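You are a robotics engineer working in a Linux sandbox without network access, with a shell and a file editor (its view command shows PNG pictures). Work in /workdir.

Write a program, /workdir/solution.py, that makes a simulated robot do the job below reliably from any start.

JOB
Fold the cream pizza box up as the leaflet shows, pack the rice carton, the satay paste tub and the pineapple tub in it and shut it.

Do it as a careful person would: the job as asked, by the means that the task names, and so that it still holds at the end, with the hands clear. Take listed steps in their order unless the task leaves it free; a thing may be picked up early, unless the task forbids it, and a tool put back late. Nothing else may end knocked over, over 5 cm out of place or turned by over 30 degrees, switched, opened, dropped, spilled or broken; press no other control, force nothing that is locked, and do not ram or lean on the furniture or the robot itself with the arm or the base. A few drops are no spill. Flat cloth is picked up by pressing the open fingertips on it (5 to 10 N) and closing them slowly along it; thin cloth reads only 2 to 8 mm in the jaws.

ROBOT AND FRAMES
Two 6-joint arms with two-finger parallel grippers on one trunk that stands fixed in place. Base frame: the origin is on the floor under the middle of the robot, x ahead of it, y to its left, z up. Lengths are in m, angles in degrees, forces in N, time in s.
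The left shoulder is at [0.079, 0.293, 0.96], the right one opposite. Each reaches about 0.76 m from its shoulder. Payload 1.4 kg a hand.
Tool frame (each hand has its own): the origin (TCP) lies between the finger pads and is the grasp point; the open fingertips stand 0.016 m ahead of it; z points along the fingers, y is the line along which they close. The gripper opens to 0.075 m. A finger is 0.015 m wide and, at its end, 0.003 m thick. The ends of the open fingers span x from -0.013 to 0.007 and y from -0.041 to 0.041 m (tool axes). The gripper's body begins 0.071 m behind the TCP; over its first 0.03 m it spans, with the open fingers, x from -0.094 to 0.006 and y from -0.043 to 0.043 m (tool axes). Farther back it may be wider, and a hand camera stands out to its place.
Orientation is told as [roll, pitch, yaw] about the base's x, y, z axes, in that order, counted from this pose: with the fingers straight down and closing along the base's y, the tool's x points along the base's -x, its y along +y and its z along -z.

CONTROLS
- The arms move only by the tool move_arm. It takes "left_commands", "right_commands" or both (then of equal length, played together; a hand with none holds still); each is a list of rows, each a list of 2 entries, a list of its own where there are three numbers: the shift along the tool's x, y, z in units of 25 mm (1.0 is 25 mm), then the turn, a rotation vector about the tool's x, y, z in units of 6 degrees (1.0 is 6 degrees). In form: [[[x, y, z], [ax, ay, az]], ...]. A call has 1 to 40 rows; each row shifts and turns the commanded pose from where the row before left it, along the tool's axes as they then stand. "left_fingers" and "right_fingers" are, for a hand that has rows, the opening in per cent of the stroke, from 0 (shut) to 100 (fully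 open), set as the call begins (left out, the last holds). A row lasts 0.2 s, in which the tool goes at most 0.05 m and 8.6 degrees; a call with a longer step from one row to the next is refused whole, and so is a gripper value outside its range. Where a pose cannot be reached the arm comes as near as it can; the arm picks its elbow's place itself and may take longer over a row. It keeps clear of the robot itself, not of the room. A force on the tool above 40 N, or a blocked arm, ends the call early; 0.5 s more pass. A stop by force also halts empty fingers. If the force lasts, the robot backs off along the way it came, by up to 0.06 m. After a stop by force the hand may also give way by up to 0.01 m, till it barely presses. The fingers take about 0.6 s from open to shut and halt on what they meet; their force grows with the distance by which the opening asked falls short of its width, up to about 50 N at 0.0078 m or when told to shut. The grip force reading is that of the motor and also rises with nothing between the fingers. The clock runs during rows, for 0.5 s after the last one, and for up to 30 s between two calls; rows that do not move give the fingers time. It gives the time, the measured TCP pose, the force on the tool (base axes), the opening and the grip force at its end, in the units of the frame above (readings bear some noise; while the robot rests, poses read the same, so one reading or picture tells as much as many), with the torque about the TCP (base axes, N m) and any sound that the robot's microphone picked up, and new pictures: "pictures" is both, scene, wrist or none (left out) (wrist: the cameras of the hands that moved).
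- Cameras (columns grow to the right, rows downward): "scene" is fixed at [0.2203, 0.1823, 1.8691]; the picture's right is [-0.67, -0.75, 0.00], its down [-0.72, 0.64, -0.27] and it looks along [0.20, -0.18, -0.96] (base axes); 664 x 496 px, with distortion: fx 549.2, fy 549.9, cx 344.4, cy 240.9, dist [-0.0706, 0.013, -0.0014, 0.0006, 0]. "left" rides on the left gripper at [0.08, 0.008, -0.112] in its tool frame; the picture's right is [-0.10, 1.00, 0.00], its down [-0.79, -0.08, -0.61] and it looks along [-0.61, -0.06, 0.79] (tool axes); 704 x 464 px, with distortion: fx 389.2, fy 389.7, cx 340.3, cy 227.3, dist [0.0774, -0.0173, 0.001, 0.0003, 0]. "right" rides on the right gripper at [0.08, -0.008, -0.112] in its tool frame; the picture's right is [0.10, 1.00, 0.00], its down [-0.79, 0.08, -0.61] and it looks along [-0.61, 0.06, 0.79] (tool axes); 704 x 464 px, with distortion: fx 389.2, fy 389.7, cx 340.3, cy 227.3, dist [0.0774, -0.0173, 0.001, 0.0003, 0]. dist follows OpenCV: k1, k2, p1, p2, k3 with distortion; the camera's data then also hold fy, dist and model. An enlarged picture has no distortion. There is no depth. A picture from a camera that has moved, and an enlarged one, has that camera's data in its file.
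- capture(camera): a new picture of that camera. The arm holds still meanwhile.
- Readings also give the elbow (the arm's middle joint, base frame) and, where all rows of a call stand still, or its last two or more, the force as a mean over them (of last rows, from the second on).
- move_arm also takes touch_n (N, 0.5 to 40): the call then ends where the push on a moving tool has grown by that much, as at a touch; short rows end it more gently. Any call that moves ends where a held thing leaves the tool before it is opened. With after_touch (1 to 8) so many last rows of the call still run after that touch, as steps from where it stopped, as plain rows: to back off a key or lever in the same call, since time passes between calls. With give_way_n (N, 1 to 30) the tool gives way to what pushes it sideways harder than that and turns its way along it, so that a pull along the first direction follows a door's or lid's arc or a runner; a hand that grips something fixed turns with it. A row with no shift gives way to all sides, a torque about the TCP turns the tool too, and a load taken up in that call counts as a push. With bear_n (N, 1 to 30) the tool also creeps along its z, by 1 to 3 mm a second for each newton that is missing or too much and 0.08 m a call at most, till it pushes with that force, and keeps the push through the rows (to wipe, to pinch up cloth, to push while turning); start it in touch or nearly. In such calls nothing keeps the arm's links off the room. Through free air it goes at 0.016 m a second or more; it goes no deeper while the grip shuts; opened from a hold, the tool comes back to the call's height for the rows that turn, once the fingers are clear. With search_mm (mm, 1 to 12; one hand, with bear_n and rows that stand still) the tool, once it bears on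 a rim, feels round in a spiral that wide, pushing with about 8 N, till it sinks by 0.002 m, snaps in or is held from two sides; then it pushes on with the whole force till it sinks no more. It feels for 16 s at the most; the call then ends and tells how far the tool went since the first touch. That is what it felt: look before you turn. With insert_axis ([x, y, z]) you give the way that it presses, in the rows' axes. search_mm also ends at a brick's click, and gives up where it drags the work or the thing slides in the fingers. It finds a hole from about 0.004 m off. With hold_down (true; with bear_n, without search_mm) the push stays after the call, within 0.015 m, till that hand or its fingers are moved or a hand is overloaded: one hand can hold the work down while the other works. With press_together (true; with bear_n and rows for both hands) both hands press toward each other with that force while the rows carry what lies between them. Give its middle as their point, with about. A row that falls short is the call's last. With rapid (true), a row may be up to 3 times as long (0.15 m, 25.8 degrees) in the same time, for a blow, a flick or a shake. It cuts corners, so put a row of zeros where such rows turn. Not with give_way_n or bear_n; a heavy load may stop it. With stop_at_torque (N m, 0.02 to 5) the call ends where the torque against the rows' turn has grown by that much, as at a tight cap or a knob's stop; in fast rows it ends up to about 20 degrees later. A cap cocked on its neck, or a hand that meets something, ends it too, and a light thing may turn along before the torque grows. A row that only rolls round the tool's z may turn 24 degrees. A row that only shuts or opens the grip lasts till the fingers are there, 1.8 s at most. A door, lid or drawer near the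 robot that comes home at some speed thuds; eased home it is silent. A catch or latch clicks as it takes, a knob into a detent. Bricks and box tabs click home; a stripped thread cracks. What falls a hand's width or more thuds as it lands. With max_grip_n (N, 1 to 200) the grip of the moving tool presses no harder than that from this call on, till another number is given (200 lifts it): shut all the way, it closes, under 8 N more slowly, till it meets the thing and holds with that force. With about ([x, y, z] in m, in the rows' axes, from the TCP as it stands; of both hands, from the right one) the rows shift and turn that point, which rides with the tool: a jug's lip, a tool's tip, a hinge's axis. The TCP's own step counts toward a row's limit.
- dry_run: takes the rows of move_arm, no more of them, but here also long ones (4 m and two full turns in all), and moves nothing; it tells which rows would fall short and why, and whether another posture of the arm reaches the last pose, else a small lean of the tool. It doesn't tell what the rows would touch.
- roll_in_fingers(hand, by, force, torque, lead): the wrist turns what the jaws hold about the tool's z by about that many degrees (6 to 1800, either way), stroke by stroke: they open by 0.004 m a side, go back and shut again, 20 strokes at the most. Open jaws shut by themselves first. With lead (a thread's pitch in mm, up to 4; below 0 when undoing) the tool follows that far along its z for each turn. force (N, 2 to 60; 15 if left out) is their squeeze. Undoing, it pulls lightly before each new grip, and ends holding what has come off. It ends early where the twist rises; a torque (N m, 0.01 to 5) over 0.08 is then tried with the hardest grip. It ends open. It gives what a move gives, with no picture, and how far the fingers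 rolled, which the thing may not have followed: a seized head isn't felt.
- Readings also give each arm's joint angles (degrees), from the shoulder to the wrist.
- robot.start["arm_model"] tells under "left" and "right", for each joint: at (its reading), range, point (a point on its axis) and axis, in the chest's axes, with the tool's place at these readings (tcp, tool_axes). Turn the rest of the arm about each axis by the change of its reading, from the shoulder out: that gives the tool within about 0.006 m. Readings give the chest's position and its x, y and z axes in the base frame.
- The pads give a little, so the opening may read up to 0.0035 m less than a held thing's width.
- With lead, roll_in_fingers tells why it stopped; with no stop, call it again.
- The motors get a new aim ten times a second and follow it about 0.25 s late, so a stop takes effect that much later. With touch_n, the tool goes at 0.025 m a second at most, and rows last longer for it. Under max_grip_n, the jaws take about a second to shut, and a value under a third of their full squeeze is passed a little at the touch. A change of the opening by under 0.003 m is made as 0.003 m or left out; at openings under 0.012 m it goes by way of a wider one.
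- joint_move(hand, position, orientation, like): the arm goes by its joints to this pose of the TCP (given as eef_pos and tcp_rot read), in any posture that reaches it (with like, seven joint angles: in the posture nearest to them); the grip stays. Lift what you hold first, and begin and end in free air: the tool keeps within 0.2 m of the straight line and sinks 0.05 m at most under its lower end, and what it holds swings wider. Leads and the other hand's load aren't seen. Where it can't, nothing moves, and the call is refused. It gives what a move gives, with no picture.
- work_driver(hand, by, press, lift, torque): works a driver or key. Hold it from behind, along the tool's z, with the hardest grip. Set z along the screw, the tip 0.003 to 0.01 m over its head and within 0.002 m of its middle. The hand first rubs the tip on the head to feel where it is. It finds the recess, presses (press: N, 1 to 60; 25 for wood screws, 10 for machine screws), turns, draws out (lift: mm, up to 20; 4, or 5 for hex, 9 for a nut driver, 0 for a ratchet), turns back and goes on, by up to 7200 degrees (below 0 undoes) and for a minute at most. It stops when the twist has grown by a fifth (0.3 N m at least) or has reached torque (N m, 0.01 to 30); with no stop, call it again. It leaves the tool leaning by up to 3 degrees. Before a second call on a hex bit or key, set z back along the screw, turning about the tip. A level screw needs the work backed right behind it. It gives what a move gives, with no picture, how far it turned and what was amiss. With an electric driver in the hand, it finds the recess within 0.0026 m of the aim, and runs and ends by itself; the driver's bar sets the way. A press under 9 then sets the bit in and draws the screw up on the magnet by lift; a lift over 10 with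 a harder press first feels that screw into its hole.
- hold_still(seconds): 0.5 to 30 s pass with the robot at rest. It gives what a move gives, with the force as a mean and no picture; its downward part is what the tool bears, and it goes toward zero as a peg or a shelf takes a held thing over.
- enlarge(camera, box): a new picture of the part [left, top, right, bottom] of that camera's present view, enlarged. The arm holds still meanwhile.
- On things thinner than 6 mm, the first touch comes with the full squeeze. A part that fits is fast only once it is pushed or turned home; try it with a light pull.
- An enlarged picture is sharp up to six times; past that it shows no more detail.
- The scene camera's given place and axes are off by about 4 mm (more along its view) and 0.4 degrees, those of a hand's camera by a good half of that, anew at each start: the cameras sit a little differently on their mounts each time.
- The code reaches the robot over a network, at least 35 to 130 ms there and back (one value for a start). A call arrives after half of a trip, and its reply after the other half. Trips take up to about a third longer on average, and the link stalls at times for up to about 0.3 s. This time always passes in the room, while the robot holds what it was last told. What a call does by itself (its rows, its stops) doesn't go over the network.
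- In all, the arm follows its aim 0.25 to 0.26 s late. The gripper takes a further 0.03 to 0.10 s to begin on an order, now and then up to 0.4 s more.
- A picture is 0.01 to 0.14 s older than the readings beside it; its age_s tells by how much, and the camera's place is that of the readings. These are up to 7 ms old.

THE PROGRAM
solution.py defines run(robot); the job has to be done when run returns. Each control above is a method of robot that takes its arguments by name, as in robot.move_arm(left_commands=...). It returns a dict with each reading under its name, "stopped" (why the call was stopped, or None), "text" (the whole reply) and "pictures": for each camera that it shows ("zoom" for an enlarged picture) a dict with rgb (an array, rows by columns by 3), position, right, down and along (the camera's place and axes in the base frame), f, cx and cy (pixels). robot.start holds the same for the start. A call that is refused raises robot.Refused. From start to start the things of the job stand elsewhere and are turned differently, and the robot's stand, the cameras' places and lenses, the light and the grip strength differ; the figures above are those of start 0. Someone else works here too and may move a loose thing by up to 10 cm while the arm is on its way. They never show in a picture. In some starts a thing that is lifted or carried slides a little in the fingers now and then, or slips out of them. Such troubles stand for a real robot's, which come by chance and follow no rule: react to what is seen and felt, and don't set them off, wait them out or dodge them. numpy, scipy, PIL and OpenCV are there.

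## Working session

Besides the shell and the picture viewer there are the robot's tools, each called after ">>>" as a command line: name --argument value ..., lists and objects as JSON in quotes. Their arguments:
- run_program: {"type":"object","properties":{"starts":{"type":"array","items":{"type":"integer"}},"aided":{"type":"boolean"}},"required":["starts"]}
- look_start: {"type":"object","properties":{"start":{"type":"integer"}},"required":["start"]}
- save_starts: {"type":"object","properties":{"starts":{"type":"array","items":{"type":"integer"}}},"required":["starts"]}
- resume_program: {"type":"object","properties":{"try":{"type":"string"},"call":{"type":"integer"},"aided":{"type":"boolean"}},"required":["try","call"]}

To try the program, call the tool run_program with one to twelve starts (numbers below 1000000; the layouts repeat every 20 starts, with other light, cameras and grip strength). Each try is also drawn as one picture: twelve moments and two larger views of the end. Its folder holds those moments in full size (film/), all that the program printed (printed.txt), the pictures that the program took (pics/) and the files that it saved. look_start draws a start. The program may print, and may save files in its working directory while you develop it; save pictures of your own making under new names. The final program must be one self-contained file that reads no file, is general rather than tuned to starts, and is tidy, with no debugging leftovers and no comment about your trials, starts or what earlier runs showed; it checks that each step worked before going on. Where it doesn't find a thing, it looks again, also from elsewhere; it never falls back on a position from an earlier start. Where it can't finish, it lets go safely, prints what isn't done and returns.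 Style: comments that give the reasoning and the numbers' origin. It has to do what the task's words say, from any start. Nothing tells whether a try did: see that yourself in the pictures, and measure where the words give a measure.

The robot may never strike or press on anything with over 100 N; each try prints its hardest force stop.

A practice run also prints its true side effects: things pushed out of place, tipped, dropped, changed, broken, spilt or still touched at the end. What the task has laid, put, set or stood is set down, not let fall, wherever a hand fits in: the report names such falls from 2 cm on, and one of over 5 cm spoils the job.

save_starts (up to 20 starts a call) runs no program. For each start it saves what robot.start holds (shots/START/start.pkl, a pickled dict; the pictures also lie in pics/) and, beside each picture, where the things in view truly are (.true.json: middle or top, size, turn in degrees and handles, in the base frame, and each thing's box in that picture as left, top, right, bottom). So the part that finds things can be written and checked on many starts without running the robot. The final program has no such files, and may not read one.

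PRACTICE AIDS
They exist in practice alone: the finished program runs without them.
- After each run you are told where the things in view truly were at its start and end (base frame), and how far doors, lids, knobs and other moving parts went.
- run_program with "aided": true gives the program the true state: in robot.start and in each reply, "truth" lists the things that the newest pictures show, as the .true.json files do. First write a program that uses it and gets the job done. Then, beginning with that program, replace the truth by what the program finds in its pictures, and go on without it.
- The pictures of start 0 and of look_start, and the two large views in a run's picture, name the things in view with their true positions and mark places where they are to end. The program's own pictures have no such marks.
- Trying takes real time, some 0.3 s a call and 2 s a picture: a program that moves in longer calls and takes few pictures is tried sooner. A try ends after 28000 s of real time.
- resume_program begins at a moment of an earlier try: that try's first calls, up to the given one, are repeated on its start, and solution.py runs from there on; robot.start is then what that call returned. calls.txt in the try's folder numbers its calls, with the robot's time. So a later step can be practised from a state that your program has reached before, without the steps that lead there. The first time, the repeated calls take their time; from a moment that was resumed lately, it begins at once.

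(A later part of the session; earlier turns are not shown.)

>>> run_program --starts '[0,1,5,6,2,3,8,9]' --aided true

```text
start 0: the program ran to its end; ended at 101 s after 49 calls; force stops 0; side effects: kit box front is still touched; kit box lid is still touched; picture: runs/098_start0/film.png
truly, at the start (base frame, m): cream pizza box middle [0.525, 0.201, 0.742], turned 5.0 degrees; rice carton middle [0.539, -0.101, 0.764], turned -34.0 degrees; cream pizza box inside top [0.525, 0.203, 0.743], turned 5.0 degrees; satay paste tub middle [0.441, -0.244, 0.765], turned -34.0 degrees; pineapple tub middle [0.489, -0.174, 0.765], turned -34.0 degrees; cream pizza box left side middle [0.422, 0.191, 0.742], turned to -0.0 degrees (shut 90.0, open 0.0); cream pizza box left front ear middle [0.432, 0.08, 0.742], turned to 0.0 degrees (shut 90.0, open 0.0); cream pizza box left back ear middle [0.412, 0.3, 0.742], turned to -0.0 degrees (shut 90.0, open 0.0); cream pizza box front wall middle [0.535, 0.092, 0.742], turned to -0.0 degrees (shut 90.0, open 0.0); cream pizza box back wall middle [0.515, 0.31, 0.742], turned to -0.0 degrees (shut 90.0, open 0.0); cream pizza box wall top middle [0.538, 0.066, 0.742], turned to 0.0 degrees (shut 90.0, open 0.0); cream pizza box left lid wing middle [0.411, 0.408, 0.741], turned to 0.0 degrees (shut 90.0, open 0.0); cream pizza box inner wall middle [0.54, 0.041, 0.742], turned to 0.0 degrees (shut 90.0, open 0.0); cream pizza box lid middle [0.506, 0.413, 0.741], turned to 0.0 degrees (shut 90.0, open 0.0); cream pizza box right side middle [0.629, 0.211, 0.742], turned to -0.0 degrees (shut 90.0, open 0.0); cream pizza box right front ear middle [0.639, 0.099, 0.742], turned to 0.0 degrees (shut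 90.0, open 0.0)
truly, at the end (base frame, m): cream pizza box middle [0.454, 0.187, 0.742], turned -2.0 degrees; rice carton middle [0.539, -0.101, 0.764], turned -34.0 degrees; cream pizza box inside top [0.454, 0.189, 0.743], turned -2.0 degrees; satay paste tub middle [0.441, -0.244, 0.765], turned -34.0 degrees; pineapple tub middle [0.489, -0.174, 0.765], turned -34.0 degrees; cream pizza box lid middle [0.46, 0.4, 0.741], turned to 0.1 degrees (shut 90.0, open 0.0); cream pizza box left front ear middle [0.347, 0.078, 0.742], turned to 0.1 degrees (shut 90.0, open 0.0); cream pizza box front wall middle [0.451, 0.078, 0.741], turned to -0.0 degrees (shut 90.0, open 0.0); cream pizza box wall top middle [0.45, 0.052, 0.741], turned to 0.2 degrees (shut 90.0, open 0.0); cream pizza box inner wall middle [0.45, 0.026, 0.742], turned to 0.0 degrees (shut 90.0, open 0.0); cream pizza box left lid wing middle [0.366, 0.406, 0.742], turned to 0.2 degrees (shut 90.0, open 0.0); cream pizza box lid flap middle [0.463, 0.5, 0.742], turned to 0.1 degrees (shut 90.0, open 0.0); cream pizza box right lid wing middle [0.554, 0.401, 0.742], turned to 0.2 degrees (shut 90.0, open 0.0); cream pizza box back wall middle [0.457, 0.296, 0.742], turned to -0.1 degrees (shut 90.0, open 0.0); cream pizza box left side middle [0.35, 0.19, 0.742], turned to 0.1 degrees (shut 90.0, open 0.0); cream pizza box left back ear middle [0.353, 0.298, 0.742], turned to 0.0 degrees (shut 90.0, open 0.0)
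truly, parts that move: cream pizza box left side turns from 90 (shut) to 0 (open) degrees: -0 at the start, -0 to 0.1 on the way, 0.1 at the end; cream pizza box left front ear turns from 90 (shut) to 0 (open) degrees: 0 at the start, 0 to 0.1 on the way, 0.1 at the end; cream pizza box left back ear turns from 90 (shut) to 0 (open) degrees: -0 at the start, -0 to -0 on the way, 0 at the end; cream pizza box front wall turns from 90 (shut) to 0 (open) degrees: -0 at the start, -0 to -0 on the way, -0 at the end; cream pizza box back wall turns from 90 (shut) to 0 (open) degrees: -0 at the start, -0.1 to -0 on the way, -0.1 at the end; cream pizza box wall top turns from 90 (shut) to 0 (open) degrees: 0 at the start, 0 to 0.2 on the way, 0.2 at the end; cream pizza box left lid wing turns from 90 (shut) to 0 (open) degrees: 0 at the start, 0 to 0.2 on the way, 0.2 at the end; cream pizza box inner wall turns from 90 (shut) to 0 (open) degrees: 0 at the start, 0 to 0 on the way, 0 at the end

start 1: the program ran to its end; ended at 94 s after 47 calls; force stops 0; side effects: kit box is still touched; picture: runs/098_start1/film.png
truly, at the start (base frame, m): cream pizza box middle [0.347, 0.187, 0.742], turned 35.0 degrees; rice carton middle [0.445, -0.191, 0.764], turned -127.0 degrees; cream pizza box inside top [0.346, 0.188, 0.743], turned 35.0 degrees; satay paste tub middle [0.308, -0.086, 0.765], turned -127.0 degrees; pineapple tub middle [0.375, -0.138, 0.765], turned -127.0 degrees; rice kit board middle [0.375, -0.138, 0.744], turned -127.0 degrees; cream pizza box left side middle [0.261, 0.128, 0.742], turned to -0.0 degrees (shut 90.0, open 0.0); cream pizza box left back ear middle [0.2, 0.218, 0.742], turned to -0.0 degrees (shut 90.0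, open 0.0); cream pizza box back wall middle [0.285, 0.277, 0.742], turned to -0.0 degrees (shut 90.0, open 0.0); cream pizza box left front ear middle [0.325, 0.036, 0.742], turned to 0.0 degrees (shut 90.0, open 0.0); cream pizza box front wall middle [0.409, 0.097, 0.742], turned to -0.0 degrees (shut 90.0, open 0.0); cream pizza box wall top middle [0.424, 0.076, 0.742], turned to 0.0 degrees (shut 90.0, open 0.0); cream pizza box right side middle [0.433, 0.246, 0.742], turned to -0.0 degrees (shut 90.0, open 0.0); cream pizza box inner wall middle [0.438, 0.055, 0.742], turned to 0.0 degrees (shut 90.0, open 0.0); cream pizza box right back ear middle [0.371, 0.336, 0.742], turned to -0.0 degrees (shut 90.0, open 0.0); cream pizza box right front ear middle [0.496, 0.154, 0.742], turned to -0.0 degrees (shut 90.0, open 0.0)
truly, at the end (base frame, m): cream pizza box middle [0.376, 0.192, 0.741], turned 37.0 degrees; rice carton middle [0.445, -0.191, 0.764], turned -127.0 degrees; cream pizza box inside top [0.375, 0.194, 0.743], turned 37.0 degrees; satay paste tub middle [0.308, -0.086, 0.765], turned -127.0 degrees; pineapple tub middle [0.375, -0.138, 0.765], turned -127.0 degrees; cream pizza box right side middle [0.459, 0.255, 0.742], turned to 0.1 degrees (shut 90.0, open 0.0); cream pizza box front wall middle [0.441, 0.105, 0.742], turned to 0.0 degrees (shut 90.0, open 0.0); cream pizza box left side middle [0.292, 0.13, 0.742], turned to 0.1 degrees (shut 90.0, open 0.0); cream pizza box back wall middle [0.31, 0.28, 0.741], turned to 0.0 degrees (shut 90.0, open 0.0); cream pizza box wall top middle [0.457, 0.084, 0.742], turned to 0.0 degrees (shut 90.0, open 0.0); cream pizza box right front ear middle [0.526, 0.165, 0.742], turned to 0.0 degrees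 (shut 90.0, open 0.0); cream pizza box inner wall middle [0.472, 0.064, 0.742], turned to -0.0 degrees (shut 90.0, open 0.0); cream pizza box left front ear middle [0.359, 0.041, 0.742], turned to 0.0 degrees (shut 90.0, open 0.0); cream pizza box left back ear middle [0.228, 0.217, 0.742], turned to 0.2 degrees (shut 90.0, open 0.0); rice kit board middle [0.375, -0.138, 0.744], turned -127.0 degrees; cream pizza box lid middle [0.248, 0.363, 0.742], turned to -0.0 degrees (shut 90.0, open 0.0)
truly, parts that move: cream pizza box left side turns from 90 (shut) to 0 (open) degrees: -0 at the start, -0 to 0.1 on the way, 0.1 at the end; cream pizza box left back ear turns from 90 (shut) to 0 (open) degrees: -0 at the start, -0 to 0.2 on the way, 0.2 at the end; cream pizza box back wall turns from 90 (shut) to 0 (open) degrees: -0 at the start, -0 to -0 on the way, 0 at the end; cream pizza box left front ear turns from 90 (shut) to 0 (open) degrees: 0 at the start, 0 to 0 on the way, 0 at the end; cream pizza box front wall turns from 90 (shut) to 0 (open) degrees: -0 at the start, -0 to -0 on the way, 0 at the end; cream pizza box wall top turns from 90 (shut) to 0 (open) degrees: 0 at the start, 0 to 0 on the way, 0 at the end; cream pizza box right side turns from 90 (shut) to 0 (open) degrees: -0 at the start, -0 to 0.1 on the way, 0.1 at the end; cream pizza box inner wall turns from 90 (shut) to 0 (open) degrees: 0 at the start, 0 to 0 on the way, -0 at the end

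start 5: the program ran to its end; ended at 100 s after 49 calls; force stops 0; side effects: kit box front is still touched; kit box lid is still touched; picture: runs/098_start5/film.png
truly, at the start (base frame, m): cream pizza box middle [0.455, 0.017, 0.742], turned 31.0 degrees; rice carton middle [0.569, -0.232, 0.764], turned -66.0 degrees; cream pizza box inside top [0.454, 0.018, 0.743], turned 31.0 degrees; satay paste tub middle [0.411, -0.302, 0.765], turned -66.0 degrees; pineapple tub middle [0.488, -0.268, 0.765], turned -66.0 degrees; cream pizza box left back ear middle [0.31, 0.057, 0.742], turned to -0.0 degrees (shut 90.0, open 0.0); cream pizza box left lid wing middle [0.264, 0.154, 0.741], turned to 0.0 degrees (shut 90.0, open 0.0); cream pizza box left side middle [0.366, -0.036, 0.742], turned to -0.0 degrees (shut 90.0, open 0.0); cream pizza box back wall middle [0.399, 0.111, 0.742], turned to -0.0 degrees (shut 90.0, open 0.0); cream pizza box lid middle [0.346, 0.2, 0.741], turned to 0.0 degrees (shut 90.0, open 0.0); cream pizza box left front ear middle [0.423, -0.132, 0.742], turned to -0.0 degrees (shut 90.0, open 0.0); rice kit board middle [0.488, -0.268, 0.744], turned -66.0 degrees; cream pizza box lid flap middle [0.295, 0.286, 0.741], turned to -0.0 degrees (shut 90.0, open 0.0); cream pizza box right back ear middle [0.489, 0.164, 0.742], turned to -0.0 degrees (shut 90.0, open 0.0); cream pizza box right lid wing middle [0.426, 0.251, 0.741], turned to 0.0 degrees (shut 90.0, open 0.0); cream pizza box front wall middle [0.511, -0.077, 0.742], turned to -0.0 degrees (shut 90.0, open 0.0)
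truly, at the end (base frame, m): cream pizza box middle [0.43, 0.038, 0.742], turned 3.0 degrees; rice carton middle [0.569, -0.232, 0.764], turned -66.0 degrees; cream pizza box inside top [0.43, 0.04, 0.743], turned 3.0 degrees; satay paste tub middle [0.411, -0.302, 0.765], turned -66.0 degrees; pineapple tub middle [0.488, -0.268, 0.765], turned -66.0 degrees; cream pizza box lid middle [0.42, 0.251, 0.741], turned to 0.0 degrees (shut 90.0, open 0.0); cream pizza box left front ear middle [0.332, -0.078, 0.742], turned to 0.1 degrees (shut 90.0, open 0.0); cream pizza box front wall middle [0.435, -0.071, 0.741], turned to -0.0 degrees (shut 90.0, open 0.0); cream pizza box right lid wing middle [0.514, 0.259, 0.742], turned to 0.2 degrees (shut 90.0, open 0.0); cream pizza box wall top middle [0.437, -0.097, 0.742], turned to 0.3 degrees (shut 90.0, open 0.0); cream pizza box inner wall middle [0.438, -0.122, 0.742], turned to 0.0 degrees (shut 90.0, open 0.0); cream pizza box lid flap middle [0.415, 0.351, 0.742], turned to 0.1 degrees (shut 90.0, open 0.0); cream pizza box back wall middle [0.425, 0.147, 0.742], turned to -0.0 degrees (shut 90.0, open 0.0); cream pizza box left side middle [0.326, 0.033, 0.742], turned to 0.1 degrees (shut 90.0, open 0.0); cream pizza box left lid wing middle [0.326, 0.25, 0.742], turned to 0.2 degrees (shut 90.0, open 0.0); cream pizza box right back ear middle [0.529, 0.152, 0.742], turned to 0.2 degrees (shut 90.0, open 0.0)
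truly, parts that move: cream pizza box left back ear turns from 90 (shut) to 0 (open) degrees: -0 at the start, -0 to -0 on the way, -0 at the end; cream pizza box left lid wing turns from 90 (shut) to 0 (open) degrees: 0 at the start, 0 to 0.2 on the way, 0.2 at the end; cream pizza box left side turns from 90 (shut) to 0 (open) degrees: -0 at the start, -0 to 0.1 on the way, 0.1 at the end; cream pizza box back wall turns from 90 (shut) to 0 (open) degrees: -0 at the start, -0 to -0 on the way, -0 at the end; cream pizza box lid turns from 90 (shut) to 0 (open) degrees: 0 at the start, 0 to 0 on the way, 0 at the end; cream pizza box left front ear turns from 90 (shut) to 0 (open) degrees: -0 at the start, -0 to 0.1 on the way, 0.1 at the end; cream pizza box lid flap turns from 90 (shut) to 0 (open) degrees: -0 at the start, -0 to 0.1 on the way, 0.1 at the end; cream pizza box right back ear turns from 90 (shut) to 0 (open) degrees: -0 at the start, -0 to 0.2 on the way, 0.2 at the end

start 6: the program ran to its end; ended at 211 s after 102 calls; force stops 0; side effects: kit box front is still touched; kit box lid is still touched; picture: runs/098_start6/film.png
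truly, at the start (base frame, m): cream pizza box middle [0.266, 0.206, 0.742], turned 28.0 degrees; rice carton middle [0.287, -0.173, 0.764], turned 139.0 degrees; cream pizza box inside top [0.266, 0.207, 0.743], turned 28.0 degrees; satay paste tub middle [0.399, -0.042, 0.765], turned 139.0 degrees; pineapple tub middle [0.344, -0.106, 0.765], turned 139.0 degrees; cream pizza box right side middle [0.358, 0.255, 0.742], turned to -0.0 degrees (shut 90.0, open 0.0); cream pizza box right front ear middle [0.411, 0.156, 0.742], turned to 0.0 degrees (shut 90.0, open 0.0); cream pizza box front wall middle [0.318, 0.109, 0.742], turned to -0.0 degrees (shut 90.0, open 0.0); cream pizza box wall top middle [0.33, 0.086, 0.742], turned to 0.0 degrees (shut 90.0, open 0.0); cream pizza box inner wall middle [0.342, 0.064, 0.742], turned to 0.0 degrees (shut 90.0, open 0.0); cream pizza box right back ear middle [0.307, 0.35, 0.742], turned to -0.0 degrees (shut 90.0, open 0.0); cream pizza box back wall middle [0.215, 0.302, 0.742], turned to -0.0 degrees (shut 90.0, open 0.0); cream pizza box left side middle [0.175, 0.157, 0.742], turned to -0.0 degrees (shut 90.0, open 0.0); cream pizza box left front ear middle [0.227, 0.058, 0.742], turned to 0.0 degrees (shut 90.0, open 0.0); pizza box leaflet middle [0.605, 0.032, 0.873], turned -88.0 degrees; cream pizza box right lid wing middle [0.248, 0.441, 0.741], turned to 0.0 degrees (shut 90.0, open 0.0)
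truly, at the end (base frame, m): cream pizza box middle [0.329, 0.246, 0.742], turned 3.0 degrees; rice carton middle [0.287, -0.173, 0.764], turned 139.0 degrees; cream pizza box inside top [0.329, 0.247, 0.743], turned 3.0 degrees; satay paste tub middle [0.399, -0.042, 0.765], turned 139.0 degrees; pineapple tub middle [0.344, -0.106, 0.765], turned 139.0 degrees; cream pizza box front wall middle [0.335, 0.137, 0.741], turned to -0.0 degrees (shut 90.0, open 0.0); cream pizza box wall top middle [0.336, 0.111, 0.742], turned to 0.2 degrees (shut 90.0, open 0.0); cream pizza box back wall middle [0.324, 0.355, 0.741], turned to -0.0 degrees (shut 90.0, open 0.0); cream pizza box inner wall middle [0.337, 0.085, 0.742], turned to 0.1 degrees (shut 90.0, open 0.0); cream pizza box lid middle [0.319, 0.459, 0.741], turned to 0.0 degrees (shut 90.0, open 0.0); cream pizza box right back ear middle [0.428, 0.359, 0.742], turned to 0.0 degrees (shut 90.0, open 0.0); cream pizza box right lid wing middle [0.413, 0.466, 0.742], turned to 0.6 degrees (shut 90.0, open 0.0); cream pizza box right front ear middle [0.439, 0.139, 0.742], turned to 0.1 degrees (shut 90.0, open 0.0); cream pizza box left front ear middle [0.231, 0.129, 0.742], turned to 0.1 degrees (shut 90.0, open 0.0); cream pizza box right side middle [0.433, 0.251, 0.742], turned to 0.1 degrees (shut 90.0, open 0.0); cream pizza box left lid wing middle [0.225, 0.457, 0.742], turned to 0.5 degrees (shut 90.0, open 0.0)
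truly, parts that move: cream pizza box right side turns from 90 (shut) to 0 (open) degrees: -0 at the start, -0 to 0.1 on the way, 0.1 at the end; cream pizza box right front ear turns from 90 (shut) to 0 (open) degrees: 0 at the start, 0 to 0.1 on the way, 0.1 at the end; cream pizza box front wall turns from 90 (shut) to 0 (open) degrees: -0 at the start, -0 to -0 on the way, -0 at the end; cream pizza box wall top turns from 90 (shut) to 0 (open) degrees: 0 at the start, 0 to 0.2 on the way, 0.2 at the end; cream pizza box inner wall turns from 90 (shut) to 0 (open) degrees: 0 at the start, 0 to 0.1 on the way, 0.1 at the end; cream pizza box right back ear turns from 90 (shut) to 0 (open) degrees: -0 at the start, -0 to -0 on the way, 0 at the end; cream pizza box back wall turns from 90 (shut) to 0 (open) degrees: -0 at the start, -0 to -0 on the way, -0 at the end; cream pizza box left side turns from 90 (shut) to 0 (open) degrees: -0 at the start, -0 to 0.1 on the way, 0.1 at the end
finding the blank and what lies round it: the hands do not see the blank where it was thought to be

start 2: the program ran to its end; ended at 105 s after 50 calls; force stops 0; side effects: kit box front is still touched; kit box lid is still touched; picture: runs/098_start2/film.png
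truly, at the start (base frame, m): cream pizza box middle [0.286, 0.045, 0.742], turned -3.0 degrees; rice carton middle [0.276, -0.221, 0.764], turned 89.0 degrees; cream pizza box inside top [0.286, 0.046, 0.743], turned -3.0 degrees; satay paste tub middle [0.449, -0.224, 0.765], turned 89.0 degrees; pineapple tub middle [0.364, -0.222, 0.765], turned 89.0 degrees; cream pizza box front wall middle [0.28, -0.064, 0.742], turned to -0.0 degrees (shut 90.0, open 0.0); cream pizza box wall top middle [0.279, -0.09, 0.742], turned to 0.0 degrees (shut 90.0, open 0.0); rice kit board middle [0.364, -0.222, 0.744], turned 89.0 degrees; cream pizza box left side middle [0.182, 0.05, 0.742], turned to -0.0 degrees (shut 90.0, open 0.0); cream pizza box inner wall middle [0.277, -0.116, 0.742], turned to 0.0 degrees (shut 90.0, open 0.0); cream pizza box left front ear middle [0.176, -0.061, 0.742], turned to -0.0 degrees (shut 90.0, open 0.0); cream pizza box right side middle [0.39, 0.039, 0.742], turned to -0.0 degrees (shut 90.0, open 0.0); cream pizza box right front ear middle [0.384, -0.073, 0.742], turned to -0.0 degrees (shut 90.0, open 0.0); cream pizza box back wall middle [0.292, 0.154, 0.742], turned to -0.0 degrees (shut 90.0, open 0.0); cream pizza box left back ear middle [0.189, 0.159, 0.742], turned to -0.0 degrees (shut 90.0, open 0.0); cream pizza box right back ear middle [0.396, 0.147, 0.742], turned to -0.0 degrees (shut 90.0, open 0.0)
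truly, at the end (base frame, m): cream pizza box middle [0.37, 0.064, 0.742], turned 0.0 degrees; rice carton middle [0.276, -0.221, 0.764], turned 89.0 degrees; cream pizza box inside top [0.37, 0.066, 0.743], turned 0.0 degrees; satay paste tub middle [0.449, -0.224, 0.765], turned 89.0 degrees; pineapple tub middle [0.364, -0.222, 0.765], turned 89.0 degrees; cream pizza box lid middle [0.37, 0.277, 0.741], turned to 0.0 degrees (shut 90.0, open 0.0); cream pizza box front wall middle [0.37, -0.045, 0.741], turned to 0.0 degrees (shut 90.0, open 0.0); cream pizza box wall top middle [0.37, -0.071, 0.742], turned to 0.3 degrees (shut 90.0, open 0.0); cream pizza box inner wall middle [0.37, -0.096, 0.742], turned to 0.0 degrees (shut 90.0, open 0.0); cream pizza box right front ear middle [0.474, -0.048, 0.742], turned to 0.1 degrees (shut 90.0, open 0.0); cream pizza box right lid wing middle [0.464, 0.28, 0.742], turned to 0.1 degrees (shut 90.0, open 0.0); cream pizza box lid flap middle [0.37, 0.377, 0.742], turned to 0.1 degrees (shut 90.0, open 0.0); cream pizza box back wall middle [0.37, 0.173, 0.742], turned to -0.1 degrees (shut 90.0, open 0.0); cream pizza box left lid wing middle [0.276, 0.281, 0.742], turned to 0.1 degrees (shut 90.0, open 0.0); cream pizza box right side middle [0.474, 0.064, 0.742], turned to 0.1 degrees (shut 90.0, open 0.0); cream pizza box left front ear middle [0.266, -0.047, 0.742], turned to 0.1 degrees (shut 90.0, open 0.0)
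truly, parts that move: cream pizza box front wall turns from 90 (shut) to 0 (open) degrees: -0 at the start, -0 to -0 on the way, 0 at the end; cream pizza box wall top turns from 90 (shut) to 0 (open) degrees: 0 at the start, 0 to 0.3 on the way, 0.3 at the end; cream pizza box left side turns from 90 (shut) to 0 (open) degrees: -0 at the start, -0 to -0 on the way, -0 at the end; cream pizza box inner wall turns from 90 (shut) to 0 (open) degrees: 0 at the start, 0 to 0 on the way, 0 at the end; cream pizza box left front ear turns from 90 (shut) to 0 (open) degrees: -0 at the start, -0 to 0.1 on the way, 0.1 at the end; cream pizza box right side turns from 90 (shut) to 0 (open) degrees: -0 at the start, -0 to 0.1 on the way, 0.1 at the end; cream pizza box right front ear turns from 90 (shut) to 0 (open) degrees: -0 at the start, -0 to 0.1 on the way, 0.1 at the end; cream pizza box back wall turns from 90 (shut) to 0 (open) degrees: -0 at the start, -0.1 to -0 on the way, -0.1 at the end

start 3: the program ran to its end; ended at 88 s after 46 calls; force stops 0; side effects: kit box is still touched; picture: runs/098_start3/film.png
truly, at the start (base frame, m): cream pizza box middle [0.443, 0.187, 0.742], turned -1.0 degrees; rice carton middle [0.367, -0.111, 0.764], turned 86.0 degrees; cream pizza box inside top [0.443, 0.189, 0.743], turned -1.0 degrees; satay paste tub middle [0.54, -0.123, 0.765], turned 86.0 degrees; pineapple tub middle [0.455, -0.117, 0.765], turned 86.0 degrees; cream pizza box left side middle [0.339, 0.189, 0.742], turned to -0.0 degrees (shut 90.0, open 0.0); cream pizza box left front ear middle [0.337, 0.077, 0.742], turned to -0.0 degrees (shut 90.0, open 0.0); rice kit board middle [0.455, -0.117, 0.744], turned 86.0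 degrees; cream pizza box front wall middle [0.441, 0.078, 0.742], turned to -0.0 degrees (shut 90.0, open 0.0); cream pizza box wall top middle [0.441, 0.052, 0.742], turned to 0.0 degrees (shut 90.0, open 0.0); cream pizza box left back ear middle [0.341, 0.298, 0.742], turned to -0.0 degrees (shut 90.0, open 0.0); cream pizza box inner wall middle [0.44, 0.026, 0.742], turned to 0.0 degrees (shut 90.0, open 0.0); cream pizza box back wall middle [0.445, 0.296, 0.742], turned to -0.0 degrees (shut 90.0, open 0.0); cream pizza box right side middle [0.547, 0.185, 0.742], turned to -0.0 degrees (shut 90.0, open 0.0); cream pizza box right front ear middle [0.545, 0.073, 0.742], turned to -0.0 degrees (shut 90.0, open 0.0); cream pizza box left lid wing middle [0.353, 0.405, 0.741], turned to 0.0 degrees (shut 90.0, open 0.0)
truly, at the end (base frame, m): cream pizza box middle [0.415, 0.172, 0.741], turned -3.0 degrees; rice carton middle [0.367, -0.111, 0.764], turned 86.0 degrees; cream pizza box inside top [0.416, 0.173, 0.743], turned -3.0 degrees; satay paste tub middle [0.54, -0.123, 0.765], turned 86.0 degrees; pineapple tub middle [0.455, -0.117, 0.765], turned 86.0 degrees; cream pizza box left side middle [0.311, 0.177, 0.742], turned to 0.1 degrees (shut 90.0, open 0.0); cream pizza box front wall middle [0.41, 0.062, 0.742], turned to 0.0 degrees (shut 90.0, open 0.0); cream pizza box right side middle [0.519, 0.166, 0.742], turned to 0.1 degrees (shut 90.0, open 0.0); cream pizza box back wall middle [0.421, 0.281, 0.741], turned to 0.0 degrees (shut 90.0, open 0.0); cream pizza box wall top middle [0.408, 0.037, 0.742], turned to 0.0 degrees (shut 90.0, open 0.0); cream pizza box left back ear middle [0.317, 0.286, 0.742], turned to 0.1 degrees (shut 90.0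, open 0.0); cream pizza box left front ear middle [0.306, 0.065, 0.742], turned to 0.0 degrees (shut 90.0, open 0.0); cream pizza box right back ear middle [0.525, 0.275, 0.742], turned to 0.2 degrees (shut 90.0, open 0.0); cream pizza box right front ear middle [0.513, 0.054, 0.742], turned to 0.0 degrees (shut 90.0, open 0.0); cream pizza box inner wall middle [0.407, 0.011, 0.742], turned to 0.0 degrees (shut 90.0, open 0.0); rice kit board middle [0.455, -0.117, 0.744], turned 86.0 degrees
truly, parts that move: cream pizza box left side turns from 90 (shut) to 0 (open) degrees: -0 at the start, -0 to 0.1 on the way, 0.1 at the end; cream pizza box left front ear turns from 90 (shut) to 0 (open) degrees: -0 at the start, -0 to -0 on the way, 0 at the end; cream pizza box front wall turns from 90 (shut) to 0 (open) degrees: -0 at the start, -0 to -0 on the way, 0 at the end; cream pizza box wall top turns from 90 (shut) to 0 (open) degrees: 0 at the start, 0 to 0 on the way, 0 at the end; cream pizza box left back ear turns from 90 (shut) to 0 (open) degrees: -0 at the start, -0 to 0.1 on the way, 0.1 at the end; cream pizza box inner wall turns from 90 (shut) to 0 (open) degrees: 0 at the start, 0 to 0 on the way, 0 at the end; cream pizza box back wall turns from 90 (shut) to 0 (open) degrees: -0 at the start, -0 to -0 on the way, 0 at the end; cream pizza box right side turns from 90 (shut) to 0 (open) degrees: -0 at the start, -0 to 0.1 on the way, 0.1 at the end

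start 8: the program ran to its end; ended at 82 s after 46 calls; force stops 0; side effects: kit box is still touched; picture: runs/098_start8/film.png
truly, at the start (base frame, m): cream pizza box middle [0.403, 0.192, 0.742], turned 30.0 degrees; rice carton middle [0.385, -0.222, 0.764], turned 156.0 degrees; cream pizza box inside top [0.402, 0.193, 0.743], turned 30.0 degrees; satay paste tub middle [0.456, -0.064, 0.765], turned 156.0 degrees; pineapple tub middle [0.421, -0.142, 0.765], turned 156.0 degrees; cream pizza box left side middle [0.313, 0.139, 0.742], turned to -0.0 degrees (shut 90.0, open 0.0); cream pizza box left front ear middle [0.369, 0.043, 0.742], turned to -0.0 degrees (shut 90.0, open 0.0); cream pizza box left back ear middle [0.258, 0.233, 0.742], turned to -0.0 degrees (shut 90.0, open 0.0); cream pizza box front wall middle [0.458, 0.097, 0.742], turned to -0.0 degrees (shut 90.0, open 0.0); cream pizza box wall top middle [0.471, 0.075, 0.742], turned to 0.0 degrees (shut 90.0, open 0.0); cream pizza box back wall middle [0.348, 0.286, 0.742], turned to -0.0 degrees (shut 90.0, open 0.0); cream pizza box inner wall middle [0.484, 0.053, 0.742], turned to 0.0 degrees (shut 90.0, open 0.0); cream pizza box right side middle [0.493, 0.244, 0.742], turned to -0.0 degrees (shut 90.0, open 0.0); cream pizza box left lid wing middle [0.213, 0.331, 0.741], turned to 0.0 degrees (shut 90.0, open 0.0); cream pizza box right front ear middle [0.549, 0.147, 0.742], turned to -0.0 degrees (shut 90.0, open 0.0); cream pizza box right back ear middle [0.438, 0.338, 0.742], turned to -0.0 degrees (shut 90.0, open 0.0)
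truly, at the end (base frame, m): cream pizza box middle [0.4, 0.217, 0.741], turned 32.0 degrees; rice carton middle [0.385, -0.222, 0.764], turned 156.0 degrees; cream pizza box inside top [0.399, 0.218, 0.743], turned 32.0 degrees; satay paste tub middle [0.456, -0.064, 0.765], turned 156.0 degrees; pineapple tub middle [0.421, -0.142, 0.765], turned 156.0 degrees; cream pizza box right side middle [0.489, 0.271, 0.742], turned to 0.1 degrees (shut 90.0, open 0.0); cream pizza box back wall middle [0.343, 0.31, 0.741], turned to 0.0 degrees (shut 90.0, open 0.0); cream pizza box left side middle [0.312, 0.162, 0.742], turned to 0.2 degrees (shut 90.0, open 0.0); cream pizza box front wall middle [0.457, 0.124, 0.742], turned to 0.0 degrees (shut 90.0, open 0.0); cream pizza box wall top middle [0.471, 0.102, 0.742], turned to -0.0 degrees (shut 90.0, open 0.0); cream pizza box right back ear middle [0.432, 0.364, 0.742], turned to 0.1 degrees (shut 90.0, open 0.0); cream pizza box left back ear middle [0.255, 0.255, 0.742], turned to 0.2 degrees (shut 90.0, open 0.0); cream pizza box right front ear middle [0.547, 0.176, 0.742], turned to 0.0 degrees (shut 90.0, open 0.0); cream pizza box left front ear middle [0.37, 0.067, 0.742], turned to 0.0 degrees (shut 90.0, open 0.0); cream pizza box inner wall middle [0.484, 0.08, 0.742], turned to -0.0 degrees (shut 90.0, open 0.0); cream pizza box lid middle [0.289, 0.399, 0.742], turned to -0.0 degrees (shut 90.0, open 0.0)
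truly, parts that move: cream pizza box left side turns from 90 (shut) to 0 (open) degrees: -0 at the start, -0 to 0.2 on the way, 0.2 at the end; cream pizza box left front ear turns from 90 (shut) to 0 (open) degrees: -0 at the start, -0 to -0 on the way, 0 at the end; cream pizza box left back ear turns from 90 (shut) to 0 (open) degrees: -0 at the start, -0 to 0.2 on the way, 0.2 at the end; cream pizza box front wall turns from 90 (shut) to 0 (open) degrees: -0 at the start, -0 to -0 on the way, 0 at the end; cream pizza box wall top turns from 90 (shut) to 0 (open) degrees: 0 at the start, 0 to 0 on the way, -0 at the end; cream pizza box back wall turns from 90 (shut) to 0 (open) degrees: -0 at the start, -0 to -0 on the way, 0 at the end; cream pizza box inner wall turns from 90 (shut) to 0 (open) degrees: 0 at the start, 0 to 0 on the way, -0 at the end; cream pizza box right side turns from 90 (shut) to 0 (open) degrees: -0 at the start, -0 to 0.1 on the way, 0.1 at the end

start 9: the program ran to its end; ended at 96 s after 49 calls; force stops 0; side effects: kit box front is still touched; kit box lid is still touched; picture: runs/098_start9/film.png
truly, at the start (base frame, m): cream pizza box middle [0.286, 0.176, 0.742], turned -17.0 degrees; rice carton middle [0.231, -0.244, 0.764], turned 132.0 degrees; cream pizza box inside top [0.287, 0.178, 0.743], turned -17.0 degrees; satay paste tub middle [0.359, -0.127, 0.765], turned 132.0 degrees; pineapple tub middle [0.296, -0.184, 0.765], turned 132.0 degrees; cream pizza box front wall middle [0.253, 0.072, 0.742], turned to -0.0 degrees (shut 90.0, open 0.0); cream pizza box right front ear middle [0.352, 0.038, 0.742], turned to -0.0 degrees (shut 90.0, open 0.0); cream pizza box wall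 top middle [0.246, 0.047, 0.742], turned to 0.0 degrees (shut 90.0, open 0.0); cream pizza box right side middle [0.385, 0.145, 0.742], turned to -0.0 degrees (shut 90.0, open 0.0); rice kit board middle [0.296, -0.184, 0.744], turned 132.0 degrees; cream pizza box inner wall middle [0.238, 0.023, 0.742], turned to 0.0 degrees (shut 90.0, open 0.0); cream pizza box left side middle [0.187, 0.207, 0.742], turned to -0.0 degrees (shut 90.0, open 0.0); cream pizza box right back ear middle [0.418, 0.249, 0.742], turned to -0.0 degrees (shut 90.0, open 0.0); cream pizza box back wall middle [0.319, 0.28, 0.742], turned to -0.0 degrees (shut 90.0, open 0.0); cream pizza box left back ear middle [0.219, 0.311, 0.742], turned to -0.0 degrees (shut 90.0, open 0.0); pizza box leaflet middle [0.642, 0.109, 0.873], turned -107.0 degrees
truly, at the end (base frame, m): cream pizza box middle [0.344, 0.168, 0.742], turned -10.0 degrees; rice carton middle [0.231, -0.244, 0.764], turned 132.0 degrees; cream pizza box inside top [0.344, 0.17, 0.743], turned -10.0 degrees; satay paste tub middle [0.359, -0.127, 0.765], turned 132.0 degrees; pineapple tub middle [0.296, -0.184, 0.765], turned 132.0 degrees; cream pizza box lid middle [0.38, 0.378, 0.741], turned to 0.0 degrees (shut 90.0, open 0.0); cream pizza box front wall middle [0.325, 0.061, 0.741], turned to 0.0 degrees (shut 90.0, open 0.0); cream pizza box wall top middle [0.321, 0.035, 0.742], turned to 0.4 degrees (shut 90.0, open 0.0); cream pizza box inner wall middle [0.316, 0.01, 0.742], turned to 0.0 degrees (shut 90.0, open 0.0); cream pizza box right front ear middle [0.427, 0.04, 0.742], turned to 0.1 degrees (shut 90.0, open 0.0); cream pizza box right lid wing middle [0.474, 0.365, 0.742], turned to 0.2 degrees (shut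 90.0, open 0.0); cream pizza box lid flap middle [0.398, 0.476, 0.742], turned to 0.1 degrees (shut 90.0, open 0.0); cream pizza box left lid wing middle [0.288, 0.398, 0.742], turned to 0.2 degrees (shut 90.0, open 0.0); cream pizza box back wall middle [0.363, 0.276, 0.742], turned to -0.0 degrees (shut 90.0, open 0.0); cream pizza box left front ear middle [0.222, 0.076, 0.742], turned to 0.1 degrees (shut 90.0, open 0.0); cream pizza box right side middle [0.446, 0.15, 0.742], turned to 0.1 degrees (shut 90.0, open 0.0)
truly, parts that move: cream pizza box front wall turns from 90 (shut) to 0 (open) degrees: -0 at the start, -0 to -0 on the way, 0 at the end; cream pizza box right front ear turns from 90 (shut) to 0 (open) degrees: -0 at the start, -0 to 0.1 on the way, 0.1 at the end; cream pizza box wall top turns from 90 (shut) to 0 (open) degrees: 0 at the start, 0 to 0.4 on the way, 0.4 at the end; cream pizza box right side turns from 90 (shut) to 0 (open) degrees: -0 at the start, -0 to 0.1 on the way, 0.1 at the end; cream pizza box inner wall turns from 90 (shut) to 0 (open) degrees: 0 at the start, 0 to 0 on the way, 0 at the end; cream pizza box left side turns from 90 (shut) to 0 (open) degrees: -0 at the start, -0 to -0 on the way, -0 at the end; cream pizza box right back ear turns from 90 (shut) to 0 (open) degrees: -0 at the start, -0 to -0 on the way, -0 at the end; cream pizza box back wall turns from 90 (shut) to 0 (open) degrees: -0 at the start, -0 to -0 on the way, -0 at the end
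```

```bash
cd /workdir; tail -20 runs/098_start0/log.txt | cut -c1-250; grep -E '==|!|#' /tmp/fk_b.txt | cut -c1-200 | head -30
```

```text
  File "solution.py", line 2989, in g
    return f(bench,*a,**k)
  File "solution.py", line 2175, in slide
    way.arm.lead(way.aims[-1:])
    ~~~~~~~~~~~~^^^^^^^^^^^^^^^
  File "solution.py", line 616, in lead
    while norm(self.order(aim)[0] - self.read('eef_pos')) > slack(most) - 0.01 and norm(self.trim) > 0.5:
                                                            ~~~~~^^^^^^
  File "solution.py", line 481, in slack
    return 0.055 + 0.004 * norm(force)
                           ~~~~^^^^^^^
  File "solution.py", line 73, in norm
    return np.linalg.norm(v, axis=-1)
           ~~~~~~~~~~~~~~^^^^^^^^^^^^
    return sqrt(add.reduce(s, axis=axis, keepdims=keepdims))
                ~~~~~~~~~~^^^^^^^^^^^^^^^^^^^^^^^^^^^^^^^^^
numpy.exceptions.AxisError: axis -1 is out of bounds for array of dimension 0

[49 101] END real 167 cpu 25 mem 347 true [ 0.452  0.19  -1.548  0.   ] 
== 6 FAIL fold_lid GiveUp raising the lid sim 751 cpu 38 calls 389 pics 68
get_bearings t=44 cpu=1;slide [330, 243, 28, 0];slide [350, 243, -4, 0];lay_out t=126 cpu=3;slide [330, 243, -11, 0];slide [370, 243, 3, 0];fold_tray t=687 cpu=32;! raising the lid: there is no place 
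== 7 ok sim 982 cpu 51 calls 517 pics 99
== 8 ok sim 1038 cpu 56 calls 551 pics 105
== 9 ok sim 997 cpu 52 calls 525 pics 96
== 10 ok sim 1021 cpu 53 calls 521 pics 96
== 11 ok sim 972 cpu 49 calls 517 pics 96
== 12 ok sim 988 cpu 50 calls 526 pics 99
== 13 ok sim 1026 cpu 51 calls 542 pics 99
== 14 ok sim 949 cpu 48 calls 517 pics 96
== 15 ok sim 1015 cpu 53 calls 543 pics 99
get_bearings t=44 cpu=1;slide [450, 68, -4, 0];lay_out t=105 cpu=2;slide [440, 68, -11, 0];fold_tray t=647 cpu=25;carry [430, 55, 0, 0];carry [420, 42, 55, 10];wing+ -> 88 cost 1.2 grip (25, 0);carry 
== 16 ok sim 986 cpu 48 calls 523 pics 96
get_bearings t=49 cpu=1;slide [350, 230, -4, 0];lay_out t=113 cpu=2;fold_tray t=625 cpu=19;carry [380, 143, 9, 0];carry [420, 55, 55, 10];wing+ -> 88 cost 1.2 grip (25, 0);carry [410, 42, 35, 20];wing
== 17 ok sim 966 cpu 49 calls 516 pics 96
== 18 ok sim 1019 cpu 46 calls 543 pics 102
== 19 ok sim 965 cpu 49 calls 525 pics 96
== 4 ok sim 1001 cpu 52 calls 528 pics 96
get_bearings t=53 cpu=2;slide [370, 130, -4, 0];lay_out t=113 cpu=2;! folding the side+: no clear way for the right arm @fold_tray;! folding the side+: no clear way for the right arm @fold_tray;fold_t
```

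```bash
cd /workdir; cat src/c_arm.py
```

```text
# ---------------------------------------------------------------------------------------------------- the arms

STROKE = 0.075              # the gripper's full opening, m
YIELD = 0.0006              # m/N by which a loaded fingertip trails even its reading, as the hand's camera shows
NO_FORCE = np.zeros(3)

# An arm's errors: of each joint's zero (degrees) and its sag (degrees per N m), see bend(); of the camera's mount (mm,
# degrees); of its foot, see Foot. Their means and spreads are those of many calibrations.
ERROR_MEAN = np.r_[[0] * 6, 0, 0.15, 0.05, 0.48, 0.7, 0, [0] * 6, 0, 0, 0, 0, -0.9]
ERROR_SPREAD = np.r_[0.5, 0.35, 0.4, 2.8, 1.6, 2.8, 0.01, 0.05, 0.1, 0.15, 0.2, 0.01, 1.6, 1.6, 2.5, 0.2, 0.15, 0.15,
                     13, 3.5, 2, 0.3, 0.35]


def slack(force):
    """How far (m) a command may lie from an arm that pushes with this force before it counts as blocked."""
    return 0.055 + 0.004 * norm(force)


class Aim:
    """A true pose of the tool, and the force with which its point tip is to push there."""

    def __init__(self, p, R, force=NO_FORCE, tip=TIP):
        self.p, self.R, self.force, self.tip = p, R, force, tip

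    @classmethod
    def at(cls, point, R, force=NO_FORCE, tip=TIP):
        """The pose that puts tip at this point."""
        return cls(point - apply(R, tip), R, force, tip)

    @property
    def point(self):
        return self.p + apply(self.R, self.tip)

    def off(self, shift=0.0, force=NO_FORCE):
        """The same posture, shifted, with another force (none if left out)."""
        return Aim(self.p + shift, self.R, force, self.tip)

    def back(self, distance):
        """Drawn back along the fingers."""
        return self.off(-self.R[..., 2] * distance)


def bend(q, foot, errors):
    """True minus read joint angles: a zero error for each joint, and a sag in step with the hand's weight on it."""
    return errors[:6] + errors[6:12] * Posture(foot, q).torques(-10 * UP, A([-0.044, 0, -0.1]))


def line(start, end, step, swing=8.3):
    """Poses from start (left out) to end, at most step and swing apart."""
    (p, R), (q, Q) = start, end
    w = turned(R, Q)
    n = int(max(norm(q - p) / step, norm(w) / swing)) + 1
    return [(p + (q - p) * k / n, R @ turn(w * k / n)) for k in range(1, n + 1)]


class Arm:
    """One arm, led in true coordinates. It has no force sensor, but its joints are springs of known stiffness, so a
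    push is made by commanding a pose beyond the contact."""

    def __init__(self, rig, name):
        self.rig, self.name, self.side = rig, name, SIDE[name]
        self.told = Foot(self.side)
        self.errors, self.foot = ERROR_MEAN, Foot(self.side, ERROR_MEAN[18:])
        self.trim = np.zeros(6)         # what the joints' friction asks for at present
        self.command, self.in_step = self.read_pose(), False
        self.aim, self.busy = Aim(*self.command), False     # busy: it holds something and has to stay
        self.used, self.shunned = [], []    # postures in which it has begun this try of a step, and failed tries

    @property
    def other(self):
        return self.rig.right if self is self.rig.left else self.rig.left

    def read(self, what):
        return np.asarray(self.rig.reply[f'{self.name}_{what}'])

    def read_pose(self):
        return self.read('eef_pos'), Rotation.from_euler('xyz', self.read('tcp_rot'), degrees=True).as_matrix() @ DOWN

    def joints(self):
        """The true joint angles."""
        q = ik(self.told, *self.read_pose())[0]
        return q + bend(q, self.told, self.errors)

    def now(self):
        posture = Posture(self.foot, self.joints())
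        return Aim(posture.p, posture.R, tip=self.aim.tip)

    def bodies(self):
        """Capsules of the arm as it truly stands, and as it is commanded, which is what move_arm keeps clear of."""
        postures = Posture(self.foot, self.joints()), Posture(self.told, ik(self.told, *self.command)[0])
        return A([posture.capsules(self.read('finger_gap')) for posture in postures])

    def as_read(self, q):
        return q - bend(q, self.told, self.errors)

    def order(self, aim):
        """The pose to command for an aim."""
        q = ik(self.foot, aim.p, aim.R)[0]
        q = self.as_read(q) + self.trim + Posture(self.foot, q).pull(aim.force, aim.tip)
        posture = Posture(self.told, np.clip(q, Q_MIN - 1.5, Q_MAX + 1.5))
        return posture.p, posture.R

    def move(self, *aims, opening=None, step=0.03, rest=0, **options):
        self.rig.move({self: aims}, {} if opening is None else {self: opening}, step, rest, **options)

    def push(self, aim, **options):
        """A move against card. Card that yields between the fingers is told as a lost hold, and card that resists a
        soft posture as a blockage. Neither is a mishap here, but both take the push off the other hand."""
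        for _ in range(4):
            try:
                return self.move(aim, **options)
            except (LostHold, Blocked) as stop:
                if self.other.busy:
                    self.other.move(self.other.aim, step=0.02)
                if isinstance(stop, Blocked):       # told only when the rows are through
                    self.trim = self.trim / 2
                    return None

    def grip(self, opening, aim=None, rest=3, **options):
        """Sets the fingers and returns the opening reached."""
        self.push(aim or self.aim, opening=opening, step=0.01, rest=rest, **options)
        return float(self.read('finger_gap'))

    def settle(self, rounds=2, within=0.0008):
        """In free air: takes out what friction has left between the aim and the arm."""
        for _ in range(rounds):
            now = self.now()
            if norm(now.point - self.aim.point) < within and norm(turned(now.R, self.aim.R)) < 0.7:
                break
            self.trim = np.clip(self.trim + 0.8 * (ik(self.foot, self.aim.p, self.aim.R)[0] - self.joints()), -2, 2)
            self.move(self.aim)

    def catch_up(self, most):
        """Advances the next command by what the tip lacks to its aim, but only to a push of most (N). Returns what
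        it lacks."""
        aim = self.aim
        q = ik(self.foot, aim.p, aim.R)[0]
        posture = Posture(self.foot, q)
        pull, J = posture.pull(aim.force, aim.tip), posture.torques(np.eye(3), aim.tip)
        beyond = pull + self.trim + 0.7 * (q - self.joints())
        push = norm(np.linalg.solve(J / STIFFNESS @ J.T, J @ np.radians(beyond)))
        self.trim = beyond / max(1, push / max(most, norm(aim.force) + 3)) - pull
        return norm(self.now().point - aim.point)

    def lead(self, aims, within=0.003, tries=3, most=14.0, stuck=1.0):
        """Through aims against a resistance that is only roughly known, till the tip stays more than stuck behind."""
        resting = self.trim
        for aim in aims:
            aim = aim.off(aim.force * YIELD, aim.force)
            for _ in range(tries):
                while norm(self.order(aim)[0] - self.read('eef_pos')) > slack(most) - 0.01 and norm(self.trim) > 0.5:
                    self.trim = 0.9 * self.trim
                self.push(aim, step=0.02)
                if self.catch_up(most) < within:
                    break
            if (aim.point - self.now().point) @ aim.force > stuck * norm(aim.force):
                break
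        self.trim = resting

    def get_in_step(self):
        """Rows are relative, so the commanded pose has to be known exactly; joint_move sets it outright."""
        self.command = p, R = self.read_pose()
        q = np.insert(ik(self.told, p, R)[0], 2, 0)
        rot = Rotation.from_matrix(R @ DOWN).as_euler('xyz', degrees=True)
        with suppress(self.rig.robot.Refused):      # too near the robot's body: it is tried again on the next way
            self.rig.reply = self.rig.robot.joint_move(hand=self.name, position=p.tolist(), orientation=rot.tolist(),
                                                       like=q.tolist())
            self.in_step = True


class Rig:
    """The robot: both arms, the last reply and what the microphone has heard."""

    def __init__(self, robot):
        self.robot, self.reply, self.clicks = robot, robot.start, 0
        self.left, self.right = self.arms = Arm(self, 'left'), Arm(self, 'right')

    def move(self, ways, openings, step=0.03, rest=0, **options):
        """Leads one arm or both through their aims, and lets rest more rows pass there."""
        poses = {}
        for arm, aims in ways.items():
            poses[arm] = [arm.command]
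            for aim in aims:
                poses[arm] += line(poses[arm][-1], arm.order(aim), step)
            arm.aim = aims[-1]
        for arm, opening in openings.items():
            options[arm.name + '_fingers'] = float(np.clip(opening / STROKE * 100, 0, 100))
        count = max(len(p) for p in poses.values()) - 1 + rest
        for first in range(0, count, 40):
            self._play({arm: (p + p[-1:] * count)[first + 1:min(first + 40, count) + 1] for arm, p in poses.items()},
                       options)

    def _play(self, poses, options):
        rows = {arm.name + '_commands': [[((q - p) @ R / 0.025).tolist(), (turned(R, Q) / 6).tolist()]
                                         for (p, R), (q, Q) in zip([arm.command] + way, way)]
                for arm, way in poses.items()}
        try:
            self.reply = self.robot.move_arm(**rows, **options)
        except self.robot.Refused as refusal:
            raise Setback(str(refusal)) from refusal
        text, stopped = self.reply['text'], self.reply['stopped']
        self.clicks += sum(row.count('click') for row in text.splitlines() if row.startswith('heard'))
        short = re.search(r'\(row (\d+):.*short by ([\d.]+) m and ([\d.]+) degrees', text)
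        for arm, way in poses.items():      # a row that falls short is the call's last
            arm.command = way[int(short[1]) - 1 if short else -1]
            arm.in_step &= not short
        if stopped:     # a stop takes the push off both arms
            for arm in self.arms:
                arm.command, arm.in_step = arm.read_pose(), False
            raise (LostHold if 'left the tool' in stopped else Blocked if 'blocked' in stopped else Setback)(stopped)
        if short and (int(short[1]) < len(way) or float(short[2]) > 0.008 or float(short[3]) > 4):
            raise OutOfReach('an arm fell short of its way')

    def wait(self, seconds):
        self.reply = self.robot.hold_still(seconds=seconds)
```

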